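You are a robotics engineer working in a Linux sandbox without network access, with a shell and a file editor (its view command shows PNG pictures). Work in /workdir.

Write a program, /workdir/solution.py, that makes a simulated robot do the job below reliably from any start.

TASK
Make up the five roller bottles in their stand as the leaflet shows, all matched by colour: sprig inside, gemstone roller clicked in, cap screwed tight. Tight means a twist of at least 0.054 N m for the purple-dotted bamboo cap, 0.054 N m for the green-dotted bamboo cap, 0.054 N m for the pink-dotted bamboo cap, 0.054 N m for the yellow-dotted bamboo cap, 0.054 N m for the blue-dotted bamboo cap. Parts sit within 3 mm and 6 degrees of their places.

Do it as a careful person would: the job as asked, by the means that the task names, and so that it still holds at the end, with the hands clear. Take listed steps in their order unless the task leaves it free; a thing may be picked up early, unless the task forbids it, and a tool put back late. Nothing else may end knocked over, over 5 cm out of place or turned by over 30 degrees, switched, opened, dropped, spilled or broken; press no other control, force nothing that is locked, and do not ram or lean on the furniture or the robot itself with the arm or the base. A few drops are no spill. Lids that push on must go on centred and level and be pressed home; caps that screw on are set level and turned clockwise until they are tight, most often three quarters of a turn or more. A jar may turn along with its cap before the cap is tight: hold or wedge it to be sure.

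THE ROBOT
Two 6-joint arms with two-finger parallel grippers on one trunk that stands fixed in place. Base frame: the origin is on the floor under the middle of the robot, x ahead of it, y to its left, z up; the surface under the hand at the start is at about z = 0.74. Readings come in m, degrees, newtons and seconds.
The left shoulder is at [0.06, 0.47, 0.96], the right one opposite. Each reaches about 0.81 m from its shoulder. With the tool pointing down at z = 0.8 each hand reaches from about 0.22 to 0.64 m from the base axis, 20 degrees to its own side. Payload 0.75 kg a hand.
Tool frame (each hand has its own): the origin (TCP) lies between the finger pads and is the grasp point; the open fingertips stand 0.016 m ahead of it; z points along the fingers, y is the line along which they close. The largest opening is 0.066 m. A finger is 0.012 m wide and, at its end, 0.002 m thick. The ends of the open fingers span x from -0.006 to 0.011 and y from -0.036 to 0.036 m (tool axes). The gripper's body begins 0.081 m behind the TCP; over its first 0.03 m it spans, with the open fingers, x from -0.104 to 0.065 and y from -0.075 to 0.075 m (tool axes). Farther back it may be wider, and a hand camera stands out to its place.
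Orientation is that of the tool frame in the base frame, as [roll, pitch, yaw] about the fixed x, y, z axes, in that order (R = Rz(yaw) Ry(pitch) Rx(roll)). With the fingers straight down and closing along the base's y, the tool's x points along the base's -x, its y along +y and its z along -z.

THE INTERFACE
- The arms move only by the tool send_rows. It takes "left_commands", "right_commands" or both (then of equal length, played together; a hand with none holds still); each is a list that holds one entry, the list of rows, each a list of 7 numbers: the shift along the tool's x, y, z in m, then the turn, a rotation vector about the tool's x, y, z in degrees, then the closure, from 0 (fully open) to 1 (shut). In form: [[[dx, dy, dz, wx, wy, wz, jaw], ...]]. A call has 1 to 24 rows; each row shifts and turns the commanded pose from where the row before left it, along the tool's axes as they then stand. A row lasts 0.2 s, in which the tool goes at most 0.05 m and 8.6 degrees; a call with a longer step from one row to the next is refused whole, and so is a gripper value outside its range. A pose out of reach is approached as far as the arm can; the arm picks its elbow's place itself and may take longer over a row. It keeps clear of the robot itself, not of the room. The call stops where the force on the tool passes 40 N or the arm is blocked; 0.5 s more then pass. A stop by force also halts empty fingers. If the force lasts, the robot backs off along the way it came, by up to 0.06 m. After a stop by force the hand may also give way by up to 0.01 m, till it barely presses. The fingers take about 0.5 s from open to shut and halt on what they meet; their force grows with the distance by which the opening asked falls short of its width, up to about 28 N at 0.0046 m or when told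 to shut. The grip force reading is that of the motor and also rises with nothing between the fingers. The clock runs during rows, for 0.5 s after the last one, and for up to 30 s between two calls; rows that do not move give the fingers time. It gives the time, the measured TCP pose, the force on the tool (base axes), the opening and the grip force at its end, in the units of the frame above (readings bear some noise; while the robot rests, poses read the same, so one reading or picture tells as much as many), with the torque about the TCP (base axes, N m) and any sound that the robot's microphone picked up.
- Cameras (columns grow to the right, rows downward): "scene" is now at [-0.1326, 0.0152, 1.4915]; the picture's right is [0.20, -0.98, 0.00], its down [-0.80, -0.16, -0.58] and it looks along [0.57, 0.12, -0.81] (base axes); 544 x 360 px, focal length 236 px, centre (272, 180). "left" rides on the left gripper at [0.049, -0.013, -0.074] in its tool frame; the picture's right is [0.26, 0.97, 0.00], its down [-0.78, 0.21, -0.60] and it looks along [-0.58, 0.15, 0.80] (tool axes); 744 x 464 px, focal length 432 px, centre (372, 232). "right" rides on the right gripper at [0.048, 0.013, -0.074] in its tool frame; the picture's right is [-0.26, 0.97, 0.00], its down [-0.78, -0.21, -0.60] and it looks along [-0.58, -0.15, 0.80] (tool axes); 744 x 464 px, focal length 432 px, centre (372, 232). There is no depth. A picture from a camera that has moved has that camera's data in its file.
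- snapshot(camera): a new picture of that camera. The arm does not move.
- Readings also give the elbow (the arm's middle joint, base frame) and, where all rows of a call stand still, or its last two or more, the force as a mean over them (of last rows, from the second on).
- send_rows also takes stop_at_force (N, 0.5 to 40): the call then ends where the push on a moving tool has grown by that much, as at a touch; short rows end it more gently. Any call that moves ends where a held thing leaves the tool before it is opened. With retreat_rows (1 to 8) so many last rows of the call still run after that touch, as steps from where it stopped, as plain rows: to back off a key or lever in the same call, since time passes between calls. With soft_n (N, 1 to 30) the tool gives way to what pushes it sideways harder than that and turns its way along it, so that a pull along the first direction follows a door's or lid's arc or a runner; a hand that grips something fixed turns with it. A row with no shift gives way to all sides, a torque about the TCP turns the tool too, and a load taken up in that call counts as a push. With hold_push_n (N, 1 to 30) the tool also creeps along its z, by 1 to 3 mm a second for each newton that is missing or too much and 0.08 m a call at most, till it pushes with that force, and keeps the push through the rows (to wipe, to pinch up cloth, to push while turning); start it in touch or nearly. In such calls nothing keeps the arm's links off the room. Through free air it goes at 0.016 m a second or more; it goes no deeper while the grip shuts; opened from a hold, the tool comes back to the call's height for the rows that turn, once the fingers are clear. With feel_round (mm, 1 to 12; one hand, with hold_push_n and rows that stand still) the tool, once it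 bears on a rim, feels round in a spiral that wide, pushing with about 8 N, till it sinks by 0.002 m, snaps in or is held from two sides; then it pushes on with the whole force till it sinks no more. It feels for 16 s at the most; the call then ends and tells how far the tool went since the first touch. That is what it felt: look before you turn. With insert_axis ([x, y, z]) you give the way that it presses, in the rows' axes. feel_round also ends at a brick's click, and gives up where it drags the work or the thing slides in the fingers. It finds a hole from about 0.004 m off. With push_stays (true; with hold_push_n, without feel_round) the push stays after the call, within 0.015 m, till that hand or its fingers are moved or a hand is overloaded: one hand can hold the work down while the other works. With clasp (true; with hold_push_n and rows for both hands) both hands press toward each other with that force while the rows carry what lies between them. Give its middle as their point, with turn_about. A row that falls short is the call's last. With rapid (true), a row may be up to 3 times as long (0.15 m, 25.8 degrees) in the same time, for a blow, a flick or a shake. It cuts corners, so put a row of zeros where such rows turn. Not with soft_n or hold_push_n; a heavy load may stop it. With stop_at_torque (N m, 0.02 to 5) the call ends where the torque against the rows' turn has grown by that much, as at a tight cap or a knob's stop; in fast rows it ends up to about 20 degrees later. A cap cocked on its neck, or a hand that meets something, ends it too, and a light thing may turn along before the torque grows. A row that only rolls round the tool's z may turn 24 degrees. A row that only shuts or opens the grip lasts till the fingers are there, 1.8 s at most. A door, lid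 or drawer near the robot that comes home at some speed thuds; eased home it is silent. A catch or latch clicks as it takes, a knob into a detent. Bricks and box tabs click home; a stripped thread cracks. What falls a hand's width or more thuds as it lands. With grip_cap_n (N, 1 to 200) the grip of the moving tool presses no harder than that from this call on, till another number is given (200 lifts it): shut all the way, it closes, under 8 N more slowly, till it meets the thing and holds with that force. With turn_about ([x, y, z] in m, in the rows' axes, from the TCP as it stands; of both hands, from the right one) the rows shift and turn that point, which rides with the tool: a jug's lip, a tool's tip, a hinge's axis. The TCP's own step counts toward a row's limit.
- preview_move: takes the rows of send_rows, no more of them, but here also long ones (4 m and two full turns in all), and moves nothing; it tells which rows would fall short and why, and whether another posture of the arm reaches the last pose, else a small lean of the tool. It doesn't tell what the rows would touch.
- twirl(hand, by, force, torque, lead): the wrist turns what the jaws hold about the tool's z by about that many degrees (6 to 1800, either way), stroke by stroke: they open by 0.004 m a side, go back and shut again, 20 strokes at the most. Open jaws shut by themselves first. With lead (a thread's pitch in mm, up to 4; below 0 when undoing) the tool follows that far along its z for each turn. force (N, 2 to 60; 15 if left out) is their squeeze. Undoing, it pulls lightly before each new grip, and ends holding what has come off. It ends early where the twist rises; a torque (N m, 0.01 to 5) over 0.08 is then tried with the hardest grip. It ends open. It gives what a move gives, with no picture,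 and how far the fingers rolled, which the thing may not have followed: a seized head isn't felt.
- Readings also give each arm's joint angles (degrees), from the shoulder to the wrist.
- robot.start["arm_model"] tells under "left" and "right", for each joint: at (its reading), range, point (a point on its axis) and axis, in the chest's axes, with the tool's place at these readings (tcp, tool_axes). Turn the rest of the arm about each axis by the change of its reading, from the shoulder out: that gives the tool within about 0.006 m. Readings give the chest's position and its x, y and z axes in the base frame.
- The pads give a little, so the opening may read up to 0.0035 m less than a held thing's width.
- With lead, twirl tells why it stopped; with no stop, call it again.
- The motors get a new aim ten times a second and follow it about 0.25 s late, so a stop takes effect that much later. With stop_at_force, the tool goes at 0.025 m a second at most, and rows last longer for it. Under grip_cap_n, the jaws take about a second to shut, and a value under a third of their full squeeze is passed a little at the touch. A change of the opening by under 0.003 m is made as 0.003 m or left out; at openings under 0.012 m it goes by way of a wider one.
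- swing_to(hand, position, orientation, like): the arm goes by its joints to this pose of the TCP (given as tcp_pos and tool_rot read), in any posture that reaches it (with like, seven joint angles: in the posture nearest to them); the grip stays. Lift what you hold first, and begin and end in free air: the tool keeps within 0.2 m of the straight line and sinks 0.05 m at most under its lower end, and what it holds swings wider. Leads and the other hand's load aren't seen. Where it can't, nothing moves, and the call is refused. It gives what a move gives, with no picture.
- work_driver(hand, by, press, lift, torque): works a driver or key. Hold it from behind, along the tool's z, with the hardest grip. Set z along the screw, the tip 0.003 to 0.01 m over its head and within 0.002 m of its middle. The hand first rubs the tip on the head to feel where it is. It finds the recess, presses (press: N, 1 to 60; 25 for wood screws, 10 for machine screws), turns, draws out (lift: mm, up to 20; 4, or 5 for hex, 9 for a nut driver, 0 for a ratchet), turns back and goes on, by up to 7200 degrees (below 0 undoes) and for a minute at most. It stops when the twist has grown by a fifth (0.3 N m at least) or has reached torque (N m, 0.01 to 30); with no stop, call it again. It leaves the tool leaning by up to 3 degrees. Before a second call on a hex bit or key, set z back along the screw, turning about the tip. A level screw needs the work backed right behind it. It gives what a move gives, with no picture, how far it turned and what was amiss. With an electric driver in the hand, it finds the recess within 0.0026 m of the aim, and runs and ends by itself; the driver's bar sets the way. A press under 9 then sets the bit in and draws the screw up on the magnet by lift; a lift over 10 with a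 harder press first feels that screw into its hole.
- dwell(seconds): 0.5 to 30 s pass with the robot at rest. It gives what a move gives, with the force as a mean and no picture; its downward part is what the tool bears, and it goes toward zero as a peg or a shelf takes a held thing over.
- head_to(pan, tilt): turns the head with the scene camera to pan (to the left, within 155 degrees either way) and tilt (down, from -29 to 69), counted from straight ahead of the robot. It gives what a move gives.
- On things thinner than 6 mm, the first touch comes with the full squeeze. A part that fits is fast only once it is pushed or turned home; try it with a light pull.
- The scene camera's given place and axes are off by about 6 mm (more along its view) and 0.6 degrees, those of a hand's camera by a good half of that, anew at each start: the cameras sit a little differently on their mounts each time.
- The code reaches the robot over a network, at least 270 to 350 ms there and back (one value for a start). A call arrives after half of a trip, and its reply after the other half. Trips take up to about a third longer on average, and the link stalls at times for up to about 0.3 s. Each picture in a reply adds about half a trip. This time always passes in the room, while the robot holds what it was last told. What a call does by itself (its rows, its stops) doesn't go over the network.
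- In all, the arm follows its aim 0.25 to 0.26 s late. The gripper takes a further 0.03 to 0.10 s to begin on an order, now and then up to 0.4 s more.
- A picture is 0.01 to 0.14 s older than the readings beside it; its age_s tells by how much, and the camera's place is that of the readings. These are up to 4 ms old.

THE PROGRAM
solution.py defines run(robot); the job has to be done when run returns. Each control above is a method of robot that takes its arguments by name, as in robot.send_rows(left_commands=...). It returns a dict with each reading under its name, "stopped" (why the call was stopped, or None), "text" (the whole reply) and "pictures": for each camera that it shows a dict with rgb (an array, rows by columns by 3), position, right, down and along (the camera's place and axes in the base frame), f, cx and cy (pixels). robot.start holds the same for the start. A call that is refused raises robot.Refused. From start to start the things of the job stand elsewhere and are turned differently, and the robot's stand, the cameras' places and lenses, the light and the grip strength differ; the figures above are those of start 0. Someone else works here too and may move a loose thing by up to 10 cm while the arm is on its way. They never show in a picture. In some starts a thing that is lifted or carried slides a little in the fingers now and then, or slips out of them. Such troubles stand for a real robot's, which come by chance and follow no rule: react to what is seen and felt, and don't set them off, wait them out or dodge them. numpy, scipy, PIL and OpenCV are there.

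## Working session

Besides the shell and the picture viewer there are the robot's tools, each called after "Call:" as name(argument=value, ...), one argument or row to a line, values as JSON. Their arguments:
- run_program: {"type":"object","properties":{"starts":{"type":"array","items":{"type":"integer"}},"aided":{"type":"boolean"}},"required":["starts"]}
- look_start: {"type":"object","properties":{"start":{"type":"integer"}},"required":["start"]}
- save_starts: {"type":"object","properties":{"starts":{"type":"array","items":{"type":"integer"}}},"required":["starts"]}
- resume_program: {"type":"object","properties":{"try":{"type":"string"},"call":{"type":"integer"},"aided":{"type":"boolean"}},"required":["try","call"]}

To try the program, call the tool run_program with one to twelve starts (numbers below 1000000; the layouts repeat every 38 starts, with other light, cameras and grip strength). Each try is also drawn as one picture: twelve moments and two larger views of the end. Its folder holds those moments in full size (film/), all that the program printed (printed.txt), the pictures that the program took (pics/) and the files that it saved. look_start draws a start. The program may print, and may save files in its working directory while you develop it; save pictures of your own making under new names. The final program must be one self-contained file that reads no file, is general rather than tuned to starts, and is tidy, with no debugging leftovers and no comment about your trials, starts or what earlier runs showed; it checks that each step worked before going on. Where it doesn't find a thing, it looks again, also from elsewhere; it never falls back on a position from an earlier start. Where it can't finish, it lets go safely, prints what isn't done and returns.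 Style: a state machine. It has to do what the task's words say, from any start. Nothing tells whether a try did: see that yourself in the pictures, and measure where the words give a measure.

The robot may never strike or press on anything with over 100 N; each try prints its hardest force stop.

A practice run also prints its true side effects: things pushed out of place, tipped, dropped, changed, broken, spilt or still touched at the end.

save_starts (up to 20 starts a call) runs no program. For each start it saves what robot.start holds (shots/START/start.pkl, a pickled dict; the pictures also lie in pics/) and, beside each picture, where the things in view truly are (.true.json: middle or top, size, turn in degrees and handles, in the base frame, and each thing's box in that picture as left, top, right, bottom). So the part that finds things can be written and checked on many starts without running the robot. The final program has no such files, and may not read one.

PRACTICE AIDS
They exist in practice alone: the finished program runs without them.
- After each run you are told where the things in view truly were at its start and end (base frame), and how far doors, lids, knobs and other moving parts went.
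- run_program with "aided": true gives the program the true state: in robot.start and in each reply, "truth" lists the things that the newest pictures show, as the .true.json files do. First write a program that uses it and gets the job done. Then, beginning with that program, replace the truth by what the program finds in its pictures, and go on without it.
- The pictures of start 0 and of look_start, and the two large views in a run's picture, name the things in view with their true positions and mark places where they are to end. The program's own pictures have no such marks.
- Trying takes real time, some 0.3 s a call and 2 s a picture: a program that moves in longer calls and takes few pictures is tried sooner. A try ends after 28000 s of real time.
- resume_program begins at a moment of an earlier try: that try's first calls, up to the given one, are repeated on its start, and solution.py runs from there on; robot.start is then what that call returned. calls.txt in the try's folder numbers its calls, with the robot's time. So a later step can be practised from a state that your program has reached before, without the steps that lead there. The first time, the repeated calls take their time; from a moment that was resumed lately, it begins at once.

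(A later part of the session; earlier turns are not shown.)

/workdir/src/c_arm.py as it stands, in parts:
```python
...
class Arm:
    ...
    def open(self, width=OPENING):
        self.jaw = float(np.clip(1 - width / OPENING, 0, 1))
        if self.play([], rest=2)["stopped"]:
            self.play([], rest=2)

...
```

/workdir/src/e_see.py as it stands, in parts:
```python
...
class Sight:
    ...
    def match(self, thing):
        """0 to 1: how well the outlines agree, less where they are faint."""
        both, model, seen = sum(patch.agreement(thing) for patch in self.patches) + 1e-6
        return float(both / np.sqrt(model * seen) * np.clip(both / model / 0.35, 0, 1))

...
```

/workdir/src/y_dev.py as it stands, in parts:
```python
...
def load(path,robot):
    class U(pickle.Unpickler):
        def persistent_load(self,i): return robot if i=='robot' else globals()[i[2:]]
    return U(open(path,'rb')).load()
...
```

View /workdir/v/a.png

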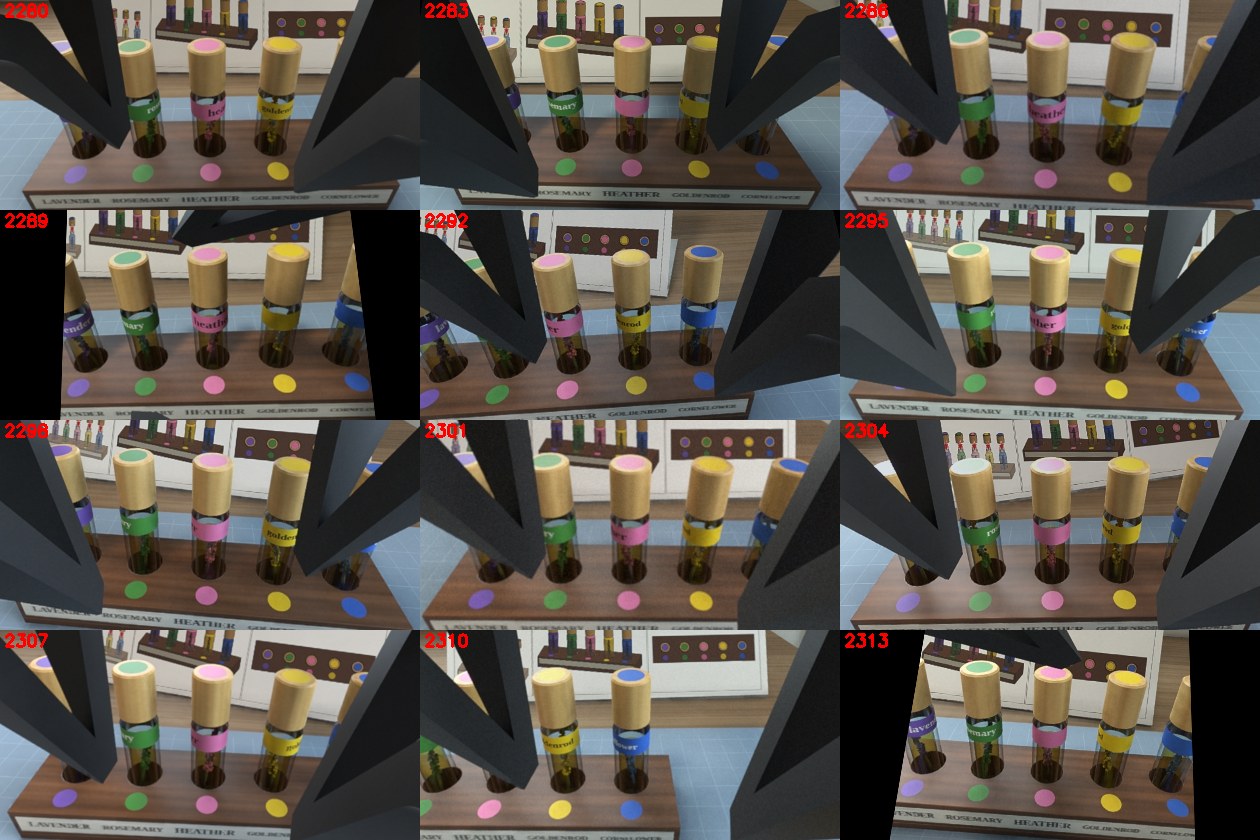

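Call:
run_program(
  starts=[2281,2284,2287,2290,2293,2296,2299,2303,2305,2309,2311,2317],
  aided=false,
)

```text
start 2281: the program ran to its end; ended at 2810 s after 1630 calls; force stops 0; side effects: none; picture: runs/051_start2281/film.png
truly, at the start (base frame, m): lavender roller bottle middle [0.362, 0.292, 0.793], turned -107.0 degrees; rosemary roller bottle middle [0.484, 0.263, 0.793], turned -27.0 degrees; heather roller bottle middle [0.512, 0.149, 0.793], turned 118.0 degrees; goldenrod roller bottle middle [0.354, 0.139, 0.793], turned -101.0 degrees; cornflower roller bottle middle [0.484, 0.219, 0.793], turned 97.0 degrees; amethyst roller ball middle [0.554, -0.202, 0.747], turned -60.0 degrees; purple-dotted bamboo cap middle [0.509, -0.189, 0.76], turned 44.0 degrees; jade roller ball middle [0.423, -0.32, 0.756], turned -34.0 degrees; green-dotted bamboo cap middle [0.443, -0.28, 0.761], turned -109.0 degrees; pink-dotted bamboo cap middle [0.339, -0.279, 0.761], turned -48.0 degrees; citrine roller ball middle [0.291, -0.389, 0.747], turned -141.0 degrees; yellow-dotted bamboo cap middle [0.434, -0.223, 0.761], turned 74.0 degrees; blue-dotted bamboo cap middle [0.383, -0.163, 0.761], turned -171.0 degrees; roller bottle stand middle [0.415, -0.015, 0.763], turned -90.0 degrees; blue work board middle [0.375, -0.015, 0.753], turned -90.0 degrees; roller bottle leaflet middle [0.681, 0.046, 0.873], turned -88.0 degrees
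truly, at the end (base frame, m): lavender roller bottle middle [0.419, 0.079, 0.799], turned -66.0 degrees; lavender sprig middle [0.42, 0.079, 0.79], turned -18.0 degrees; rosemary roller bottle middle [0.418, 0.033, 0.799], turned -107.0 degrees; rosemary sprig middle [0.42, 0.033, 0.79], turned -161.0 degrees; heather roller bottle middle [0.418, -0.014, 0.799], turned 42.0 degrees; heather sprig middle [0.418, -0.012, 0.79], turned -56.0 degrees; goldenrod roller bottle middle [0.417, -0.06, 0.799], turned -46.0 degrees; goldenrod sprig middle [0.418, -0.06, 0.79], turned 67.0 degrees; cornflower roller bottle middle [0.418, -0.106, 0.799], turned -77.0 degrees; purple-dotted bamboo cap middle [0.419, 0.079, 0.846], turned -68.0 degrees; green-dotted bamboo cap middle [0.418, 0.033, 0.846], turned -67.0 degrees; pink-dotted bamboo cap middle [0.418, -0.014, 0.846], turned -47.0 degrees; yellow-dotted bamboo cap middle [0.417, -0.06, 0.846], turned 41.0 degrees; blue-dotted bamboo cap middle [0.418, -0.106, 0.846], turned 104.0 degrees; candle cup middle [0.48, 0.445, 0.766], turned -90.0 degrees; cream candle middle [0.47, 0.598, 0.799], turned -90.0 degrees
All five bottles are made up.

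start 2284: the program ran to its end; ended at 5639 s after 2680 calls; force stops 0; side effects: rb ball2 on the floor; picture: runs/051_start2284/film.png
truly, at the start (base frame, m): lavender roller bottle middle [0.426, 0.357, 0.793], turned -15.0 degrees; rosemary roller bottle middle [0.539, 0.39, 0.793], turned 92.0 degrees; heather roller bottle middle [0.538, 0.262, 0.793], turned 115.0 degrees; goldenrod roller bottle middle [0.44, 0.275, 0.793], turned -77.0 degrees; cornflower roller bottle middle [0.505, 0.318, 0.793], turned 101.0 degrees; amethyst roller ball middle [0.546, -0.175, 0.756], turned 65.0 degrees; purple-dotted bamboo cap middle [0.552, -0.063, 0.76], turned 65.0 degrees; jade roller ball middle [0.357, -0.256, 0.747], turned -90.0 degrees; green-dotted bamboo cap middle [0.543, -0.279, 0.752], turned -91.0 degrees; rose quartz roller ball middle [0.259, -0.106, 0.747], turned -154.0 degrees; pink-dotted bamboo cap middle [0.404, -0.22, 0.761], turned -14.0 degrees; citrine roller ball middle [0.4, 0.128, 0.756], turned 103.0 degrees; yellow-dotted bamboo cap middle [0.5, -0.132, 0.761], turned 108.0 degrees; lapis roller ball middle [0.517, -0.233, 0.756], turned -77.0 degrees; blue-dotted bamboo cap middle [0.47, -0.073, 0.761], turned -130.0 degrees; candle cup middle [0.53, 0.545, 0.766], turned -90.0 degrees
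truly, at the end (base frame, m): lavender roller bottle middle [0.47, 0.18, 0.799], turned 88.0 degrees; rosemary roller bottle middle [0.47, 0.133, 0.799], turned 75.0 degrees; rosemary sprig middle [0.471, 0.135, 0.79], turned 24.0 degrees; heather roller bottle middle [0.469, 0.088, 0.799], turned 92.0 degrees; goldenrod roller bottle middle [0.468, 0.042, 0.799], turned 26.0 degrees; cornflower roller bottle middle [0.467, -0.004, 0.799], turned -166.0 degrees; purple-dotted bamboo cap middle [0.553, -0.064, 0.761], turned 65.0 degrees; green-dotted bamboo cap middle [0.543, -0.279, 0.752], turned -91.0 degrees; pink-dotted bamboo cap middle [0.404, -0.221, 0.761], turned -14.0 degrees; yellow-dotted bamboo cap middle [0.5, -0.132, 0.761], turned 108.0 degrees; blue-dotted bamboo cap middle [0.47, -0.074, 0.761], turned 47.0 degrees; candle cup middle [0.53, 0.545, 0.766], turned -90.0 degrees; drip dish middle [0.53, 0.62, 0.756], turned -90.0 degrees; candle cup middle [0.61, 0.545, 0.766], turned -90.0 degrees; cream candle middle [0.52, 0.698, 0.799], turned -90.0 degrees
set_down (pink roller): stopped in row 5 (right hand): the held thing left the tool; the commanded pose is now the measured one
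pick (a roller): the fingers didn't get hold of it
pick (a roller): the fingers didn't get hold of it
plan (a roller): there is no way to take it
plan (a roller): there is no way to take it
pick (a roller): the fingers didn't get hold of it
plan (a roller): there is no way to take it
pick (a roller): the fingers didn't get hold of it
plan (a roller): there is no way to take it
Not done: the pink roller isn't clicked in; the purple cap isn't screwed tight; the green cap isn't screwed tight; the pink cap isn't screwed tight; the yellow cap isn't screwed tight; the blue cap isn't screwed tight.

start 2287: the program ran to its end; ended at 2927 s after 1783 calls; force stops 0; side effects: none; picture: runs/051_start2287/film.png
truly, at the start (base frame, m): lavender roller bottle middle [0.483, 0.424, 0.793], turned 63.0 degrees; rosemary roller bottle middle [0.535, 0.407, 0.793], turned 84.0 degrees; heather roller bottle middle [0.575, 0.231, 0.793], turned -2.0 degrees; goldenrod roller bottle middle [0.461, 0.339, 0.793], turned -35.0 degrees; goldenrod sprig middle [0.4, 0.415, 0.78], turned -90.0 degrees; cornflower roller bottle middle [0.57, 0.355, 0.793], turned -66.0 degrees; purple-dotted bamboo cap middle [0.552, -0.046, 0.76], turned -3.0 degrees; jade roller ball middle [0.311, -0.06, 0.747], turned 142.0 degrees; green-dotted bamboo cap middle [0.549, -0.122, 0.761], turned 98.0 degrees; pink-dotted bamboo cap middle [0.495, -0.115, 0.764], turned -90.0 degrees; citrine roller ball middle [0.629, -0.197, 0.747], turned 46.0 degrees; yellow-dotted bamboo cap middle [0.593, -0.095, 0.761], turned 153.0 degrees; blue-dotted bamboo cap middle [0.451, -0.05, 0.761], turned -129.0 degrees; blue work board middle [0.475, 0.135, 0.753], turned -90.0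 degrees; roller bottle stand middle [0.515, 0.135, 0.763], turned -90.0 degrees; candle cup middle [0.58, 0.595, 0.766], turned -90.0 degrees
truly, at the end (base frame, m): lavender roller bottle middle [0.513, 0.232, 0.799], turned 109.0 degrees; rosemary roller bottle middle [0.515, 0.186, 0.799], turned 109.0 degrees; rosemary sprig middle [0.515, 0.185, 0.789], turned -3.0 degrees; heather roller bottle middle [0.517, 0.139, 0.799], turned -44.0 degrees; heather sprig middle [0.517, 0.139, 0.789], turned 67.0 degrees; goldenrod roller bottle middle [0.516, 0.093, 0.799], turned 17.0 degrees; goldenrod sprig middle [0.516, 0.093, 0.79], turned -65.0 degrees; cornflower roller bottle middle [0.518, 0.048, 0.799], turned -123.0 degrees; cornflower sprig middle [0.517, 0.048, 0.789], turned -19.0 degrees; purple-dotted bamboo cap middle [0.513, 0.232, 0.846], turned 168.0 degrees; green-dotted bamboo cap middle [0.515, 0.186, 0.846], turned 159.0 degrees; pink-dotted bamboo cap middle [0.517, 0.139, 0.846], turned -3.0 degrees; yellow-dotted bamboo cap middle [0.516, 0.093, 0.846], turned -127.0 degrees; blue-dotted bamboo cap middle [0.518, 0.048, 0.846], turned -88.0 degrees; candle cup middle [0.58, 0.595, 0.766], turned -90.0 degrees
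All five bottles are made up.

start 2290: the program ran to its end; ended at 3397 s after 2014 calls; force stops 0; side effects: none; picture: runs/051_start2290/film.png
truly, at the start (base frame, m): lavender roller bottle middle [0.462, 0.314, 0.793], turned 164.0 degrees; lavender sprig middle [0.4, 0.279, 0.78], turned -90.0 degrees; rosemary roller bottle middle [0.583, 0.405, 0.752], turned -178.0 degrees; rosemary sprig middle [0.4, 0.171, 0.78], turned -90.0 degrees; heather roller bottle middle [0.61, 0.154, 0.793], turned 153.0 degrees; heather sprig middle [0.4, 0.243, 0.78], turned -90.0 degrees; goldenrod roller bottle middle [0.483, 0.202, 0.793], turned 109.0 degrees; goldenrod sprig middle [0.4, 0.315, 0.78], turned -90.0 degrees; cornflower roller bottle middle [0.57, 0.255, 0.793], turned -66.0 degrees; cornflower sprig middle [0.4, 0.207, 0.78], turned -90.0 degrees; amethyst roller ball middle [0.375, -0.016, 0.756], turned -141.0 degrees; purple-dotted bamboo cap middle [0.56, -0.13, 0.764], turned -90.0 degrees; jade roller ball middle [0.375, -0.268, 0.756], turned -150.0 degrees; green-dotted bamboo cap middle [0.569, -0.304, 0.751], turned -106.0 degrees; rose quartz roller ball middle [0.3, -0.145, 0.747], turned -127.0 degrees; pink-dotted bamboo cap middle [0.457, -0.196, 0.761], turned 25.0 degrees
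truly, at the end (base frame, m): lavender roller bottle middle [0.521, 0.128, 0.799], turned -19.0 degrees; lavender sprig middle [0.521, 0.127, 0.789], turned -172.0 degrees; rosemary roller bottle middle [0.521, 0.082, 0.799], turned 100.0 degrees; rosemary sprig middle [0.522, 0.082, 0.79], turned 101.0 degrees; heather roller bottle middle [0.52, 0.036, 0.799], turned 107.0 degrees; heather sprig middle [0.52, 0.037, 0.79], turned 138.0 degrees; goldenrod roller bottle middle [0.519, -0.009, 0.799], turned -53.0 degrees; goldenrod sprig middle [0.521, -0.011, 0.79], turned 101.0 degrees; cornflower roller bottle middle [0.518, -0.056, 0.799], turned -79.0 degrees; cornflower sprig middle [0.521, -0.057, 0.79], turned 99.0 degrees; purple-dotted bamboo cap middle [0.521, 0.128, 0.846], turned -82.0 degrees; green-dotted bamboo cap middle [0.521, 0.082, 0.846], turned 32.0 degrees; pink-dotted bamboo cap middle [0.52, 0.036, 0.846], turned -24.0 degrees; yellow-dotted bamboo cap middle [0.519, -0.009, 0.846], turned 31.0 degrees; blue-dotted bamboo cap middle [0.518, -0.056, 0.846], turned -44.0 degrees; candle cup middle [0.58, 0.495, 0.766], turned -90.0 degrees
insert (green bottle): it doesn't go in
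pick (yellow roller): it isn't where it was
All five bottles are made up.

start 2293: the program ran to its end; ended at 2982 s after 1807 calls; force stops 0; side effects: none; picture: runs/051_start2293/film.png
truly, at the start (base frame, m): lavender roller bottle middle [0.483, 0.5, 0.752], turned 4.0 degrees; lavender sprig middle [0.4, 0.379, 0.78], turned -90.0 degrees; rosemary roller bottle middle [0.596, 0.435, 0.793], turned 49.0 degrees; heather roller bottle middle [0.603, 0.288, 0.793], turned -20.0 degrees; heather sprig middle [0.4, 0.343, 0.78], turned -90.0 degrees; goldenrod roller bottle middle [0.49, 0.325, 0.793], turned -77.0 degrees; goldenrod sprig middle [0.4, 0.415, 0.78], turned -90.0 degrees; cornflower roller bottle middle [0.555, 0.375, 0.793], turned 77.0 degrees; cornflower sprig middle [0.4, 0.307, 0.78], turned -90.0 degrees; purple-dotted bamboo cap middle [0.56, -0.03, 0.764], turned -90.0 degrees; jade roller ball middle [0.334, -0.198, 0.747], turned -122.0 degrees; green-dotted bamboo cap middle [0.596, -0.171, 0.761], turned -53.0 degrees; rose quartz roller ball middle [0.401, 0.158, 0.756], turned 163.0 degrees; pink-dotted bamboo cap middle [0.499, -0.058, 0.761], turned 37.0 degrees; citrine roller ball middle [0.349, 0.019, 0.756], turned -109.0 degrees; yellow-dotted bamboo cap middle [0.551, -0.099, 0.761], turned -59.0 degrees
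truly, at the end (base frame, m): lavender roller bottle middle [0.514, 0.227, 0.799], turned 105.0 degrees; rosemary roller bottle middle [0.515, 0.18, 0.799], turned -47.0 degrees; rosemary sprig middle [0.515, 0.18, 0.789], turned -39.0 degrees; heather roller bottle middle [0.514, 0.135, 0.799], turned -96.0 degrees; heather sprig middle [0.513, 0.133, 0.789], turned -126.0 degrees; goldenrod roller bottle middle [0.514, 0.089, 0.799], turned -36.0 degrees; goldenrod sprig middle [0.514, 0.089, 0.789], turned -28.0 degrees; cornflower roller bottle middle [0.514, 0.043, 0.799], turned 0.0 degrees; cornflower sprig middle [0.515, 0.04, 0.79], turned 44.0 degrees; purple-dotted bamboo cap middle [0.514, 0.227, 0.846], turned -168.0 degrees; green-dotted bamboo cap middle [0.515, 0.18, 0.846], turned -172.0 degrees; pink-dotted bamboo cap middle [0.514, 0.135, 0.847], turned 168.0 degrees; yellow-dotted bamboo cap middle [0.514, 0.089, 0.846], turned -147.0 degrees; blue-dotted bamboo cap middle [0.514, 0.043, 0.846], turned -102.0 degrees; candle cup middle [0.58, 0.595, 0.766], turned -90.0 degrees
All five bottles are made up.

start 2296: the program ran to its end; ended at 3016 s after 1752 calls; force stops 0; side effects: none; picture: runs/051_start2296/film.png
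truly, at the start (base frame, m): lavender roller bottle middle [0.44, 0.26, 0.793], turned -85.0 degrees; lavender sprig middle [0.4, 0.279, 0.78], turned -90.0 degrees; rosemary roller bottle middle [0.594, 0.412, 0.784], turned 8.0 degrees; rosemary sprig middle [0.4, 0.171, 0.78], turned -90.0 degrees; heather roller bottle middle [0.579, 0.211, 0.793], turned 58.0 degrees; heather sprig middle [0.4, 0.243, 0.78], turned -90.0 degrees; goldenrod roller bottle middle [0.511, 0.223, 0.793], turned 13.0 degrees; goldenrod sprig middle [0.4, 0.315, 0.78], turned -90.0 degrees; cornflower roller bottle middle [0.553, 0.284, 0.793], turned 12.0 degrees; cornflower sprig middle [0.4, 0.207, 0.78], turned -90.0 degrees; amethyst roller ball middle [0.404, 0.022, 0.756], turned -84.0 degrees; purple-dotted bamboo cap middle [0.56, -0.13, 0.764], turned -90.0 degrees; jade roller ball middle [0.539, -0.32, 0.747], turned 160.0 degrees; green-dotted bamboo cap middle [0.575, -0.243, 0.761], turned 95.0 degrees; pink-dotted bamboo cap middle [0.516, -0.18, 0.761], turned 9.0 degrees; citrine roller ball middle [0.646, -0.117, 0.747], turned 35.0 degrees
truly, at the end (base frame, m): lavender roller bottle middle [0.52, 0.128, 0.799], turned 105.0 degrees; rosemary roller bottle middle [0.519, 0.082, 0.799], turned -82.0 degrees; heather roller bottle middle [0.518, 0.036, 0.799], turned 2.0 degrees; heather sprig middle [0.518, 0.037, 0.789], turned 146.0 degrees; goldenrod roller bottle middle [0.516, -0.009, 0.799], turned -171.0 degrees; goldenrod sprig middle [0.516, -0.01, 0.79], turned 61.0 degrees; cornflower roller bottle middle [0.515, -0.055, 0.799], turned 8.0 degrees; cornflower sprig middle [0.516, -0.054, 0.79], turned -105.0 degrees; purple-dotted bamboo cap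 middle [0.52, 0.128, 0.846], turned -69.0 degrees; green-dotted bamboo cap middle [0.519, 0.082, 0.846], turned -68.0 degrees; pink-dotted bamboo cap middle [0.518, 0.036, 0.846], turned -29.0 degrees; yellow-dotted bamboo cap middle [0.516, -0.009, 0.846], turned -83.0 degrees; blue-dotted bamboo cap middle [0.515, -0.055, 0.846], turned -39.0 degrees; candle cup middle [0.58, 0.495, 0.766], turned -90.0 degrees; cream candle middle [0.57, 0.648, 0.799], turned -90.0 degrees; drip dish middle [0.58, 0.57, 0.756], turned -90.0 degrees
All five bottles are made up.

start 2299: the program ran to its end; ended at 2863 s after 1664 calls; force stops 0; side effects: none; picture: runs/051_start2299/film.png
truly, at the start (base frame, m): lavender roller bottle middle [0.472, 0.362, 0.793], turned -137.0 degrees; lavender sprig middle [0.4, 0.329, 0.78], turned -90.0 degrees; rosemary roller bottle middle [0.563, 0.381, 0.793], turned 57.0 degrees; rosemary sprig middle [0.4, 0.221, 0.78], turned -90.0 degrees; heather roller bottle middle [0.589, 0.172, 0.793], turned 168.0 degrees; heather sprig middle [0.4, 0.293, 0.78], turned -90.0 degrees; goldenrod roller bottle middle [0.49, 0.275, 0.793], turned -77.0 degrees; goldenrod sprig middle [0.4, 0.365, 0.78], turned -90.0 degrees; cornflower roller bottle middle [0.604, 0.337, 0.793], turned 86.0 degrees; cornflower sprig middle [0.4, 0.257, 0.78], turned -90.0 degrees; amethyst roller ball middle [0.458, 0.054, 0.756], turned -79.0 degrees; purple-dotted bamboo cap middle [0.61, -0.102, 0.76], turned 114.0 degrees; jade roller ball middle [0.636, -0.179, 0.747], turned -73.0 degrees; green-dotted bamboo cap middle [0.558, -0.229, 0.761], turned 66.0 degrees; rose quartz roller ball middle [0.299, -0.016, 0.747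], turned -125.0 degrees; pink-dotted bamboo cap middle [0.457, -0.135, 0.761], turned 107.0 degrees
truly, at the end (base frame, m): lavender roller bottle middle [0.52, 0.177, 0.799], turned 43.0 degrees; rosemary roller bottle middle [0.519, 0.131, 0.799], turned -17.0 degrees; rosemary sprig middle [0.518, 0.132, 0.789], turned 172.0 degrees; heather roller bottle middle [0.518, 0.085, 0.799], turned 106.0 degrees; heather sprig middle [0.517, 0.085, 0.79], turned 44.0 degrees; goldenrod roller bottle middle [0.518, 0.039, 0.799], turned 102.0 degrees; goldenrod sprig middle [0.516, 0.038, 0.79], turned 65.0 degrees; cornflower roller bottle middle [0.519, -0.005, 0.799], turned -80.0 degrees; cornflower sprig middle [0.518, -0.005, 0.789], turned 27.0 degrees; purple-dotted bamboo cap middle [0.52, 0.177, 0.846], turned -141.0 degrees; green-dotted bamboo cap middle [0.519, 0.131, 0.846], turned -42.0 degrees; pink-dotted bamboo cap middle [0.518, 0.085, 0.846], turned -37.0 degrees; yellow-dotted bamboo cap middle [0.518, 0.039, 0.846], turned -22.0 degrees; blue-dotted bamboo cap middle [0.519, -0.005, 0.846], turned 26.0 degrees; candle cup middle [0.58, 0.545, 0.766], turned -90.0 degrees; drip dish middle [0.58, 0.62, 0.756], turned -90.0 degrees
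pick (yellow roller): it isn't where it was
All five bottles are made up.

start 2303: the program ran to its end; ended at 3076 s after 1832 calls; force stops 0; side effects: none; picture: runs/051_start2303/film.png
truly, at the start (base frame, m): lavender roller bottle middle [0.451, 0.286, 0.793], turned 1.0 degrees; lavender sprig middle [0.4, 0.279, 0.78], turned -90.0 degrees; rosemary roller bottle middle [0.544, 0.308, 0.793], turned -51.0 degrees; rosemary sprig middle [0.4, 0.171, 0.78], turned -90.0 degrees; heather roller bottle middle [0.579, 0.113, 0.793], turned 48.0 degrees; heather sprig middle [0.4, 0.243, 0.78], turned -90.0 degrees; goldenrod roller bottle middle [0.479, 0.243, 0.793], turned 42.0 degrees; goldenrod sprig middle [0.4, 0.315, 0.78], turned -90.0 degrees; cornflower roller bottle middle [0.649, 0.231, 0.777], turned -125.0 degrees; cornflower sprig middle [0.4, 0.207, 0.78], turned -90.0 degrees; amethyst roller ball middle [0.445, -0.108, 0.756], turned 42.0 degrees; purple-dotted bamboo cap middle [0.533, -0.124, 0.761], turned -14.0 degrees; jade roller ball middle [0.311, -0.177, 0.747], turned -41.0 degrees; green-dotted bamboo cap middle [0.54, -0.283, 0.76], turned 120.0 degrees; pink-dotted bamboo cap middle [0.417, -0.276, 0.761], turned 97.0 degrees; citrine roller ball middle [0.361, -0.049, 0.756], turned -130.0 degrees
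truly, at the end (base frame, m): lavender roller bottle middle [0.52, 0.126, 0.799], turned 47.0 degrees; rosemary roller bottle middle [0.519, 0.08, 0.799], turned -106.0 degrees; heather roller bottle middle [0.519, 0.034, 0.799], turned -21.0 degrees; heather sprig middle [0.517, 0.032, 0.79], turned -110.0 degrees; goldenrod roller bottle middle [0.518, -0.011, 0.799], turned -139.0 degrees; goldenrod sprig middle [0.517, -0.01, 0.79], turned -117.0 degrees; cornflower roller bottle middle [0.517, -0.056, 0.799], turned 100.0 degrees; cornflower sprig middle [0.516, -0.056, 0.79], turned -47.0 degrees; purple-dotted bamboo cap middle [0.52, 0.126, 0.847], turned -155.0 degrees; green-dotted bamboo cap middle [0.519, 0.08, 0.846], turned -144.0 degrees; pink-dotted bamboo cap middle [0.519, 0.034, 0.846], turned -136.0 degrees; yellow-dotted bamboo cap middle [0.518, -0.011, 0.846], turned -10.0 degrees; blue-dotted bamboo cap middle [0.517, -0.056, 0.846], turned -38.0 degrees; candle cup middle [0.58, 0.495, 0.766], turned -90.0 degrees; cream candle middle [0.57, 0.648, 0.799], turned -90.0 degrees; drip dish middle [0.58, 0.57, 0.756], turned -90.0 degrees
All five bottles are made up.

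start 2305: the program ran to its end; ended at 2927 s after 1702 calls; force stops 0; side effects: none; picture: runs/051_start2305/film.png
truly, at the start (base frame, m): lavender roller bottle middle [0.459, 0.252, 0.793], turned -149.0 degrees; lavender sprig middle [0.4, 0.229, 0.78], turned -90.0 degrees; rosemary roller bottle middle [0.607, 0.26, 0.793], turned -72.0 degrees; rosemary sprig middle [0.4, 0.121, 0.78], turned -90.0 degrees; heather roller bottle middle [0.595, 0.132, 0.793], turned 0.0 degrees; heather sprig middle [0.4, 0.193, 0.78], turned -90.0 degrees; goldenrod roller bottle middle [0.49, 0.175, 0.793], turned -77.0 degrees; goldenrod sprig middle [0.4, 0.265, 0.78], turned -90.0 degrees; cornflower roller bottle middle [0.595, 0.198, 0.793], turned -173.0 degrees; cornflower sprig middle [0.4, 0.157, 0.78], turned -90.0 degrees; amethyst roller ball middle [0.407, -0.389, 0.747], turned -1.0 degrees; purple-dotted bamboo cap middle [0.56, -0.18, 0.764], turned -90.0 degrees; jade roller ball middle [0.453, 0.048, 0.756], turned 121.0 degrees; green-dotted bamboo cap middle [0.577, -0.36, 0.752], turned 116.0 degrees; rose quartz roller ball middle [0.355, -0.384, 0.747], turned -109.0 degrees; pink-dotted bamboo cap middle [0.482, -0.293, 0.761], turned -89.0 degrees
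truly, at the end (base frame, m): lavender roller bottle middle [0.517, 0.075, 0.799], turned -106.0 degrees; lavender sprig middle [0.518, 0.076, 0.79], turned -85.0 degrees; rosemary roller bottle middle [0.517, 0.029, 0.799], turned -136.0 degrees; rosemary sprig middle [0.516, 0.03, 0.79], turned -84.0 degrees; heather roller bottle middle [0.516, -0.016, 0.799], turned -79.0 degrees; heather sprig middle [0.514, -0.016, 0.79], turned -20.0 degrees; goldenrod roller bottle middle [0.515, -0.063, 0.799], turned -47.0 degrees; goldenrod sprig middle [0.516, -0.063, 0.79], turned -132.0 degrees; cornflower roller bottle middle [0.514, -0.108, 0.799], turned 164.0 degrees; cornflower sprig middle [0.516, -0.108, 0.79], turned 94.0 degrees; purple-dotted bamboo cap middle [0.517, 0.075, 0.846], turned -53.0 degrees; green-dotted bamboo cap middle [0.517, 0.029, 0.846], turned -32.0 degrees; pink-dotted bamboo cap middle [0.516, -0.016, 0.846], turned -47.0 degrees; yellow-dotted bamboo cap middle [0.515, -0.063, 0.846], turned -19.0 degrees; blue-dotted bamboo cap middle [0.514, -0.108, 0.846], turned -12.0 degrees; candle cup middle [0.58, 0.445, 0.766], turned -90.0 degrees
insert (pink roller): stopped in row 6 (right hand): the held thing left the tool; the commanded pose is now the measured one
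All five bottles are made up.

start 2309: the program ran to its end; ended at 3108 s after 1835 calls; force stops 0; side effects: none; picture: runs/051_start2309/film.png
truly, at the start (base frame, m): lavender roller bottle middle [0.444, 0.326, 0.793], turned -154.0 degrees; lavender sprig middle [0.4, 0.279, 0.78], turned -90.0 degrees; rosemary roller bottle middle [0.565, 0.392, 0.784], turned -50.0 degrees; rosemary sprig middle [0.4, 0.171, 0.78], turned -90.0 degrees; heather roller bottle middle [0.603, 0.199, 0.793], turned -153.0 degrees; heather sprig middle [0.4, 0.243, 0.78], turned -90.0 degrees; goldenrod roller bottle middle [0.443, 0.206, 0.793], turned 169.0 degrees; goldenrod sprig middle [0.4, 0.315, 0.78], turned -90.0 degrees; cornflower roller bottle middle [0.551, 0.262, 0.793], turned 164.0 degrees; cornflower sprig middle [0.4, 0.207, 0.78], turned -90.0 degrees; purple-dotted bamboo cap middle [0.639, -0.134, 0.752], turned -6.0 degrees; jade roller ball middle [0.438, -0.253, 0.756], turned -105.0 degrees; green-dotted bamboo cap middle [0.545, -0.197, 0.761], turned 60.0 degrees; pink-dotted bamboo cap middle [0.493, -0.231, 0.761], turned 55.0 degrees; citrine roller ball middle [0.385, 0.001, 0.756], turned 167.0 degrees; yellow-dotted bamboo cap middle [0.609, -0.172, 0.76], turned -36.0 degrees
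truly, at the end (base frame, m): lavender roller bottle middle [0.518, 0.125, 0.799], turned -82.0 degrees; lavender sprig middle [0.518, 0.124, 0.789], turned -7.0 degrees; rosemary roller bottle middle [0.518, 0.08, 0.799], turned -135.0 degrees; rosemary sprig middle [0.519, 0.08, 0.789], turned -168.0 degrees; heather roller bottle middle [0.518, 0.034, 0.799], turned 135.0 degrees; heather sprig middle [0.515, 0.033, 0.79], turned 83.0 degrees; goldenrod roller bottle middle [0.518, -0.012, 0.799], turned -136.0 degrees; goldenrod sprig middle [0.519, -0.012, 0.79], turned 62.0 degrees; cornflower roller bottle middle [0.517, -0.058, 0.799], turned 157.0 degrees; cornflower sprig middle [0.516, -0.061, 0.79], turned -44.0 degrees; purple-dotted bamboo cap middle [0.518, 0.125, 0.846], turned 83.0 degrees; green-dotted bamboo cap middle [0.518, 0.08, 0.846], turned -91.0 degrees; pink-dotted bamboo cap middle [0.518, 0.034, 0.846], turned -68.0 degrees; yellow-dotted bamboo cap middle [0.518, -0.012, 0.846], turned -10.0 degrees; blue-dotted bamboo cap middle [0.517, -0.058, 0.846], turned -60.0 degrees; candle cup middle [0.58, 0.495, 0.766], turned -90.0 degrees
pick (green roller): it isn't where it was
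All five bottles are made up.

start 2311: the program ran to its end; ended at 2866 s after 1709 calls; force stops 0; side effects: none; picture: runs/051_start2311/film.png
truly, at the start (base frame, m): lavender roller bottle middle [0.495, 0.285, 0.793], turned -110.0 degrees; lavender sprig middle [0.4, 0.279, 0.78], turned -90.0 degrees; rosemary roller bottle middle [0.587, 0.301, 0.793], turned 49.0 degrees; rosemary sprig middle [0.4, 0.171, 0.78], turned -90.0 degrees; heather roller bottle middle [0.606, 0.187, 0.793], turned -63.0 degrees; heather sprig middle [0.4, 0.243, 0.78], turned -90.0 degrees; goldenrod roller bottle middle [0.496, 0.236, 0.793], turned -119.0 degrees; goldenrod sprig middle [0.4, 0.315, 0.78], turned -90.0 degrees; cornflower roller bottle middle [0.606, 0.24, 0.793], turned -41.0 degrees; cornflower sprig middle [0.4, 0.207, 0.78], turned -90.0 degrees; amethyst roller ball middle [0.34, -0.007, 0.756], turned 179.0 degrees; purple-dotted bamboo cap middle [0.614, -0.116, 0.76], turned 46.0 degrees; jade roller ball middle [0.417, -0.324, 0.747], turned -78.0 degrees; green-dotted bamboo cap middle [0.605, -0.279, 0.76], turned -41.0 degrees; pink-dotted bamboo cap middle [0.452, -0.234, 0.761], turned 3.0 degrees; citrine roller ball middle [0.644, -0.209, 0.747], turned -120.0 degrees
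truly, at the end (base frame, m): heather roller bottle middle [0.517, 0.037, 0.799], turned -137.0 degrees; heather sprig middle [0.518, 0.038, 0.79], turned -11.0 degrees; goldenrod roller bottle middle [0.516, -0.008, 0.799], turned 73.0 degrees; goldenrod sprig middle [0.515, -0.008, 0.789], turned -68.0 degrees; cornflower roller bottle middle [0.516, -0.053, 0.799], turned -78.0 degrees; cornflower sprig middle [0.517, -0.053, 0.789], turned -84.0 degrees; purple-dotted bamboo cap middle [0.518, 0.13, 0.846], turned -157.0 degrees; green-dotted bamboo cap middle [0.517, 0.083, 0.846], turned -124.0 degrees; pink-dotted bamboo cap middle [0.517, 0.037, 0.846], turned -48.0 degrees; yellow-dotted bamboo cap middle [0.516, -0.008, 0.846], turned -1.0 degrees; blue-dotted bamboo cap middle [0.516, -0.053, 0.846], turned 58.0 degrees; candle cup middle [0.58, 0.495, 0.766], turned -90.0 degrees; cream candle middle [0.57, 0.648, 0.799], turned -90.0 degrees; drip dish middle [0.58, 0.57, 0.756], turned -90.0 degrees
pick (pink roller): the fingers didn't get round the part
All five bottles are made up.

start 2317: the program ran to its end; ended at 2692 s after 1605 calls; force stops 0; side effects: none; picture: runs/051_start2317/film.png
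truly, at the start (base frame, m): lavender roller bottle middle [0.441, 0.31, 0.793], turned -107.0 degrees; lavender sprig middle [0.35, 0.329, 0.78], turned -90.0 degrees; rosemary roller bottle middle [0.515, 0.36, 0.793], turned -99.0 degrees; rosemary sprig middle [0.35, 0.221, 0.78], turned -90.0 degrees; heather roller bottle middle [0.546, 0.174, 0.793], turned 27.0 degrees; heather sprig middle [0.35, 0.293, 0.78], turned -90.0 degrees; goldenrod roller bottle middle [0.464, 0.266, 0.793], turned -157.0 degrees; goldenrod sprig middle [0.35, 0.365, 0.78], turned -90.0 degrees; cornflower roller bottle middle [0.52, 0.305, 0.793], turned -66.0 degrees; cornflower sprig middle [0.35, 0.257, 0.78], turned -90.0 degrees; amethyst roller ball middle [0.416, -0.106, 0.756], turned 82.0 degrees; purple-dotted bamboo cap middle [0.53, -0.055, 0.761], turned 84.0 degrees; jade roller ball middle [0.347, 0.009, 0.756], turned -122.0 degrees; green-dotted bamboo cap middle [0.516, -0.176, 0.761], turned -14.0 degrees; rose quartz roller ball middle [0.382, -0.229, 0.756], turned -92.0 degrees; pink-dotted bamboo cap middle [0.48, -0.262, 0.752], turned -167.0 degrees
truly, at the end (base frame, m): lavender roller bottle middle [0.466, 0.182, 0.799], turned -46.0 degrees; lavender sprig middle [0.466, 0.181, 0.79], turned -55.0 degrees; rosemary roller bottle middle [0.466, 0.135, 0.799], turned -165.0 degrees; rosemary sprig middle [0.466, 0.133, 0.79], turned 52.0 degrees; heather roller bottle middle [0.464, 0.088, 0.799], turned -46.0 degrees; heather sprig middle [0.465, 0.089, 0.79], turned 32.0 degrees; goldenrod roller bottle middle [0.464, 0.043, 0.799], turned -108.0 degrees; goldenrod sprig middle [0.464, 0.044, 0.789], turned -41.0 degrees; cornflower roller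 bottle middle [0.463, -0.002, 0.799], turned -168.0 degrees; cornflower sprig middle [0.461, -0.001, 0.79], turned -40.0 degrees; purple-dotted bamboo cap middle [0.466, 0.182, 0.846], turned -105.0 degrees; green-dotted bamboo cap middle [0.466, 0.135, 0.846], turned -158.0 degrees; pink-dotted bamboo cap middle [0.464, 0.088, 0.846], turned 29.0 degrees; yellow-dotted bamboo cap middle [0.464, 0.043, 0.846], turned 79.0 degrees; blue-dotted bamboo cap middle [0.463, -0.002, 0.846], turned -38.0 degrees; candle cup middle [0.53, 0.545, 0.766], turned -90.0 degrees
All five bottles are made up.
```

```bash
cd /workdir; python - <<'E'
import glob,os,json,numpy as np
d='runs/051_start2284'
calls=[l.split() for l in open(d+'/calls.txt')]
fs=sorted(glob.glob(d+'/pics/*.json'),key=lambda f:int(os.path.basename(f).split('_')[0]))
print(len(fs),[os.path.basename(f) for f in fs[:6]])
last=0
for f in fs:
    n=int(os.path.basename(f).split('_')[0])
    if 480<n<900:
        c=json.load(open(f));p=np.array(c['position']);a=np.array(c['along']);t=p+a*(0.75-p[2])/a[2]
        print(n,os.path.basename(f)[-9:-5],calls[n-1][1],np.round(p,2),np.round(t[:2],2),end=' | ' )
E
```

```text
765 ['000_left.json', '000_scene.json', '000_right.json', '005_scene.json', '008_left.json', '011_left.json']
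483 left 771.7 [0.32 0.08 0.93] [0.55 0.08] | 486 left 774.8 [0.24 0.17 0.94] [0.38 0.23] | 490 left 780.6 [0.36 0.2  0.97] [0.34 0.23] | 494 left 786.8 [0.44 0.26 0.91] [0.21 0.15] | 514 left 820.0 [0.4  0.17 0.97] [ 0.76 -0.03] | 541 left 860.4 [0.32 0.13 0.93] [0.55 0.13] | 544 left 863.5 [0.27 0.24 0.94] [0.38 0.35] | 548 left 867.7 [0.37 0.32 0.97] [0.33 0.34] | 552 left 871.9 [0.42 0.39 0.91] [0.22 0.22] | 582 left 926.6 [0.4  0.21 0.98] [0.77 0.03] | 610 left 965.3 [0.32 0.18 0.93] [0.55 0.17] | 614 ight 974.2 [ 0.49 -0.23  0.94] [ 0.52 -0.23] | 621 ight 985.9 [ 0.39 -0.29  0.8 ] [-0.81 -0.71] | 634 ight 1008.9 [ 0.47 -0.02  0.98] [ 0.45 -0.01] | 660 ight 1049.6 [ 0.32 -0.    0.92] [ 0.55 -0.01] | 666 left 1064.7 [0.36 0.13 0.94] [0.39 0.13] | 670 left 1069.3 [0.35 0.08 0.88] [0.47 0.18] | 681 left 1082.0 [0.43 0.1  0.86] [0.32 0.13] | 696 left 1117.3 [0.4  0.1  0.95] [0.38 0.11] | 704 left 1127.5 [0.24 0.15 0.81] [ 1.26 -0.21] | 722 left 1156.7 [0.48 0.06 0.97] [0.44 0.05] | 745 left 1215.9 [0.32 0.04 0.93] [0.55 0.04] | 749 ight 1221.5 [ 0.25 -0.14  0.93] [ 0.26 -0.11] | 754 ight 1234.4 [ 0.31 -0.12  0.88] [ 0.21 -0.11] | 764 ight 1262.0 [ 0.35 -0.06  0.87] [ 0.27 -0.02] | 771 ight 1278.4 [ 0.34 -0.1   1.04] [0.41 0.01] | 773 ight 1287.7 [ 0.32 -0.2   1.05] [ 0.41 -0.13] | 775 ight 1292.0 [ 0.35 -0.19  1.03] [ 0.51 -0.17] | 777 ight 1294.7 [ 0.46 -0.14  1.01] [ 0.51 -0.01] | 779 ight 1298.3 [0.29 0.01 1.02] [0.33 0.1 ] | 782 ight 1302.8 [ 0.29 -0.08  1.02] [ 0.33 -0.03] | 785 ight 1306.5 [ 0.29 -0.23  1.04] [ 0.33 -0.22] | 787 ight 1309.5 [ 0.44 -0.07  0.98] [ 0.42 -0.09] | 791 ight 1315.0 [ 0.37 -0.26  1.03] [ 0.48 -0.24] | 793 ight 1317.0 [ 0.45 -0.18  1.01] [ 0.56 -0.08] | 795 ight 1319.1 [ 0.44 -0.15  0.97] [0.38 0.03] | 798 ight 1322.2 [ 0.24 -0.09  0.97] [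 0.4  -0.08] | 802 left 1328.2 [0.3  0.3  1.05] [0.42 0.23] | 804 left 1331.2 [0.3  0.37 1.06] [0.41 0.38] | 806 left 1334.3 [0.36 0.35 1.03] [0.52 0.42] | 808 left 1339.0 [0.42 0.35 1.02] [0.53 0.25] | 810 left 1345.3 [0.29 0.17 1.04] [0.35 0.11] | 813 left 1348.5 [0.28 0.29 1.02] [0.31 0.28] | 816 left 1353.0 [0.29 0.43 1.05] [0.36 0.46] | 818 left 1357.1 [0.44 0.3  0.99] [0.43 0.31] | 822 left 1364.8 [0.37 0.43 1.03] [0.46 0.48] | 824 left 1367.1 [0.44 0.35 1.02] [0.56 0.33] | 826 left 1369.3 [0.39 0.38 0.97] [0.39 0.22] | 830 left 1373.4 [0.25 0.25 0.97] [0.4  0.31] | 834 ight 1378.8 [ 0.33 -0.24  0.93] [ 0.36 -0.25] | 837 ight 1383.0 [ 0.3  -0.26  0.88] [ 0.41 -0.25] | 848 ight 1409.9 [ 0.36 -0.04  0.86] [ 0.45 -0.07] | 865 ight 1433.0 [ 0.38 -0.04  0.94] [ 0.41 -0.06] | 870 left 1438.2 [ 0.27 -0.06  0.81] [ 4.32 -0.03] | 880 left 1460.4 [0.48 0.14 0.97] [0.44 0.15] | 
```

```bash
cd /workdir; sed -n 746,772p runs/051_start2284/calls.txt | tr '\n' ';'; python - <<'E'
import cv2,numpy as np
d='runs/051_start2284/pics/'
ims=[cv2.resize(cv2.imread(d+f'{n}_right.png'),None,fx=0.6,fy=0.6,interpolation=cv2.INTER_AREA) for n in (749,754,764,771,782,785)]
cv2.imwrite('v/a.png',np.vstack([np.hstack(ims[:3]),np.hstack(ims[3:])]))
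E
```

```text
746 1219.1 s send_rows;747 1219.4 s snapshot;748 1221.1 s send_rows;749 1221.5 s snapshot;750 1225.2 s send_rows;751 1225.5 s snapshot;752 1228.1 s send_rows;753 1228.4 s snapshot;754 1234.4 s send_rows;755 1236.0 s send_rows;756 1236.4 s snapshot;757 1242.3 s send_rows;758 1243.7 s send_rows;759 1244.1 s snapshot;760 1248.0 s send_rows;761 1248.4 s snapshot;762 1254.3 s send_rows;763 1260.2 s send_rows;764 1262.0 s send_rows;765 1262.4 s snapshot;766 1266.7 s send_rows;767 1267.0 s snapshot;768 1270.8 s send_rows;769 1271.2 s snapshot;770 1277.1 s send_rows;771 1278.4 s send_rows;772 1278.7 s snapshot;
```

View /workdir/v/a.png

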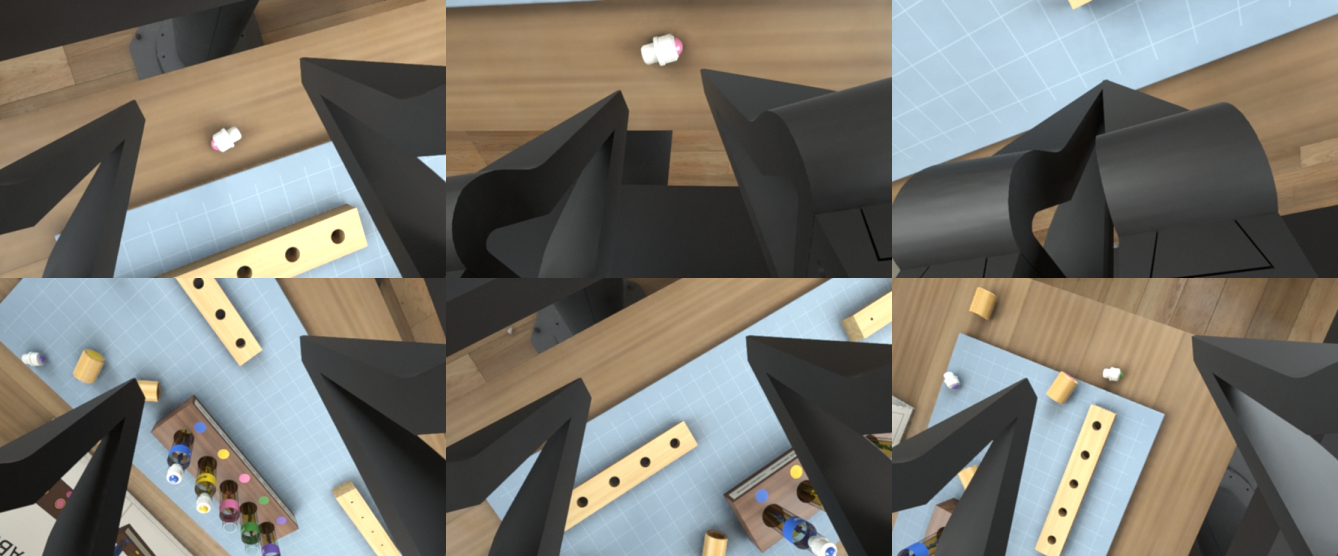

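```bash
cd /workdir; python - <<'E'
import glob,re,collections
n=collections.Counter();sl=collections.Counter();ex=[]
for f in sorted(glob.glob('runs/04[3-9]_*/log.txt')):
    cur=None;kind=None
    for l in open(f):
        m=re.match(r'\d+ PLAN (\w+) (\w+)',l)
        if m: kind=m.group(2)
        m=re.match(r"  plan \('[\d.]+', '[lr]([ES]?)",l)
        if m: cur=(kind,m.group(1))
        if ' grip w' in l and cur: n[cur]+=1
        if 'TROUBLE' in l and ('left the tool' in l or 'slipped' in l) and cur: sl[cur]+=1;ex.append((f[5:-8],cur,l.split('|')[1][:34],l[:34]))
for k in sorted(n): print(k,n[k],sl[k])
for e in ex:
    if e[1][0] in('roller','cap'): print(*e)
import os
d='runs/051_start2284'
calls=[l.split() for l in open(d+'/calls.txt')]
snaps=[int(c[0]) for c in calls if c[3]=='snapshot']
fs=sorted((int(os.path.basename(f).split('_')[0]) for f in glob.glob(d+'/pics/*.png')))[3:]
a,b=snaps[fs.index(754)],snaps[fs.index(764)]
print([' '.join(c) for c in calls[a-1:b+1]])
E
```

```text
('bottle', '') 214 2
('bottle', 'S') 4 0
('cap', '') 317 0
('cap', 'E') 23 0
('cap', 'S') 2 0
('roller', '') 317 2
('roller', 'E') 17 0
('roller', 'S') 6 0
('sprig', '') 213 5
048_start34 ('roller', '')  w 0.0 [-118.4 -312.7 168.4] [ 12. 700  TROUBLE stopped in row 6 (rig
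048_start34 ('roller', '')  w 0.0 [-61.9 -30.2 137.4] [ 56.6  970  TROUBLE stopped in row 8 (lef
['699 1120.2 s snapshot', '700 1121.9 s send_rows', '701 1123.7 s send_rows', '702 1124.8 s send_rows', '703 1125.8 s send_rows', '704 1127.5 s send_rows', '705 1129.1 s send_rows', '706 1130.4 s send_rows', '707 1132.6 s send_rows', '708 1134.1 s send_rows', '709 1134.4 s snapshot', '710 1136.0 s send_rows']
```

```bash
cd /workdir; python - <<'E'
import glob,os,json,numpy as np,cv2
d='runs/051_start2284'
fs=sorted(glob.glob(d+'/pics/*.json'),key=lambda f:int(os.path.basename(f).split('_')[0]))
ims=[]
for f in fs:
    n=int(os.path.basename(f).split('_')[0]);c=json.load(open(f))
    if n>1150 and c['position'][2]<0.895:
        im=cv2.resize(cv2.imread(f[:-4]+'png'),None,fx=0.42,fy=0.42,interpolation=cv2.INTER_AREA);cv2.putText(im,str(n),(4,14),0,0.5,(0,0,255),1);ims.append(im)
print(len(ims));ims=ims[:8]
while len(ims)%4: ims.append(0*ims[0])
cv2.imwrite('v/a.png',np.vstack([np.hstack(ims[i:i+4]) for i in range(0,len(ims),4)]))
E
```

```text
14
```

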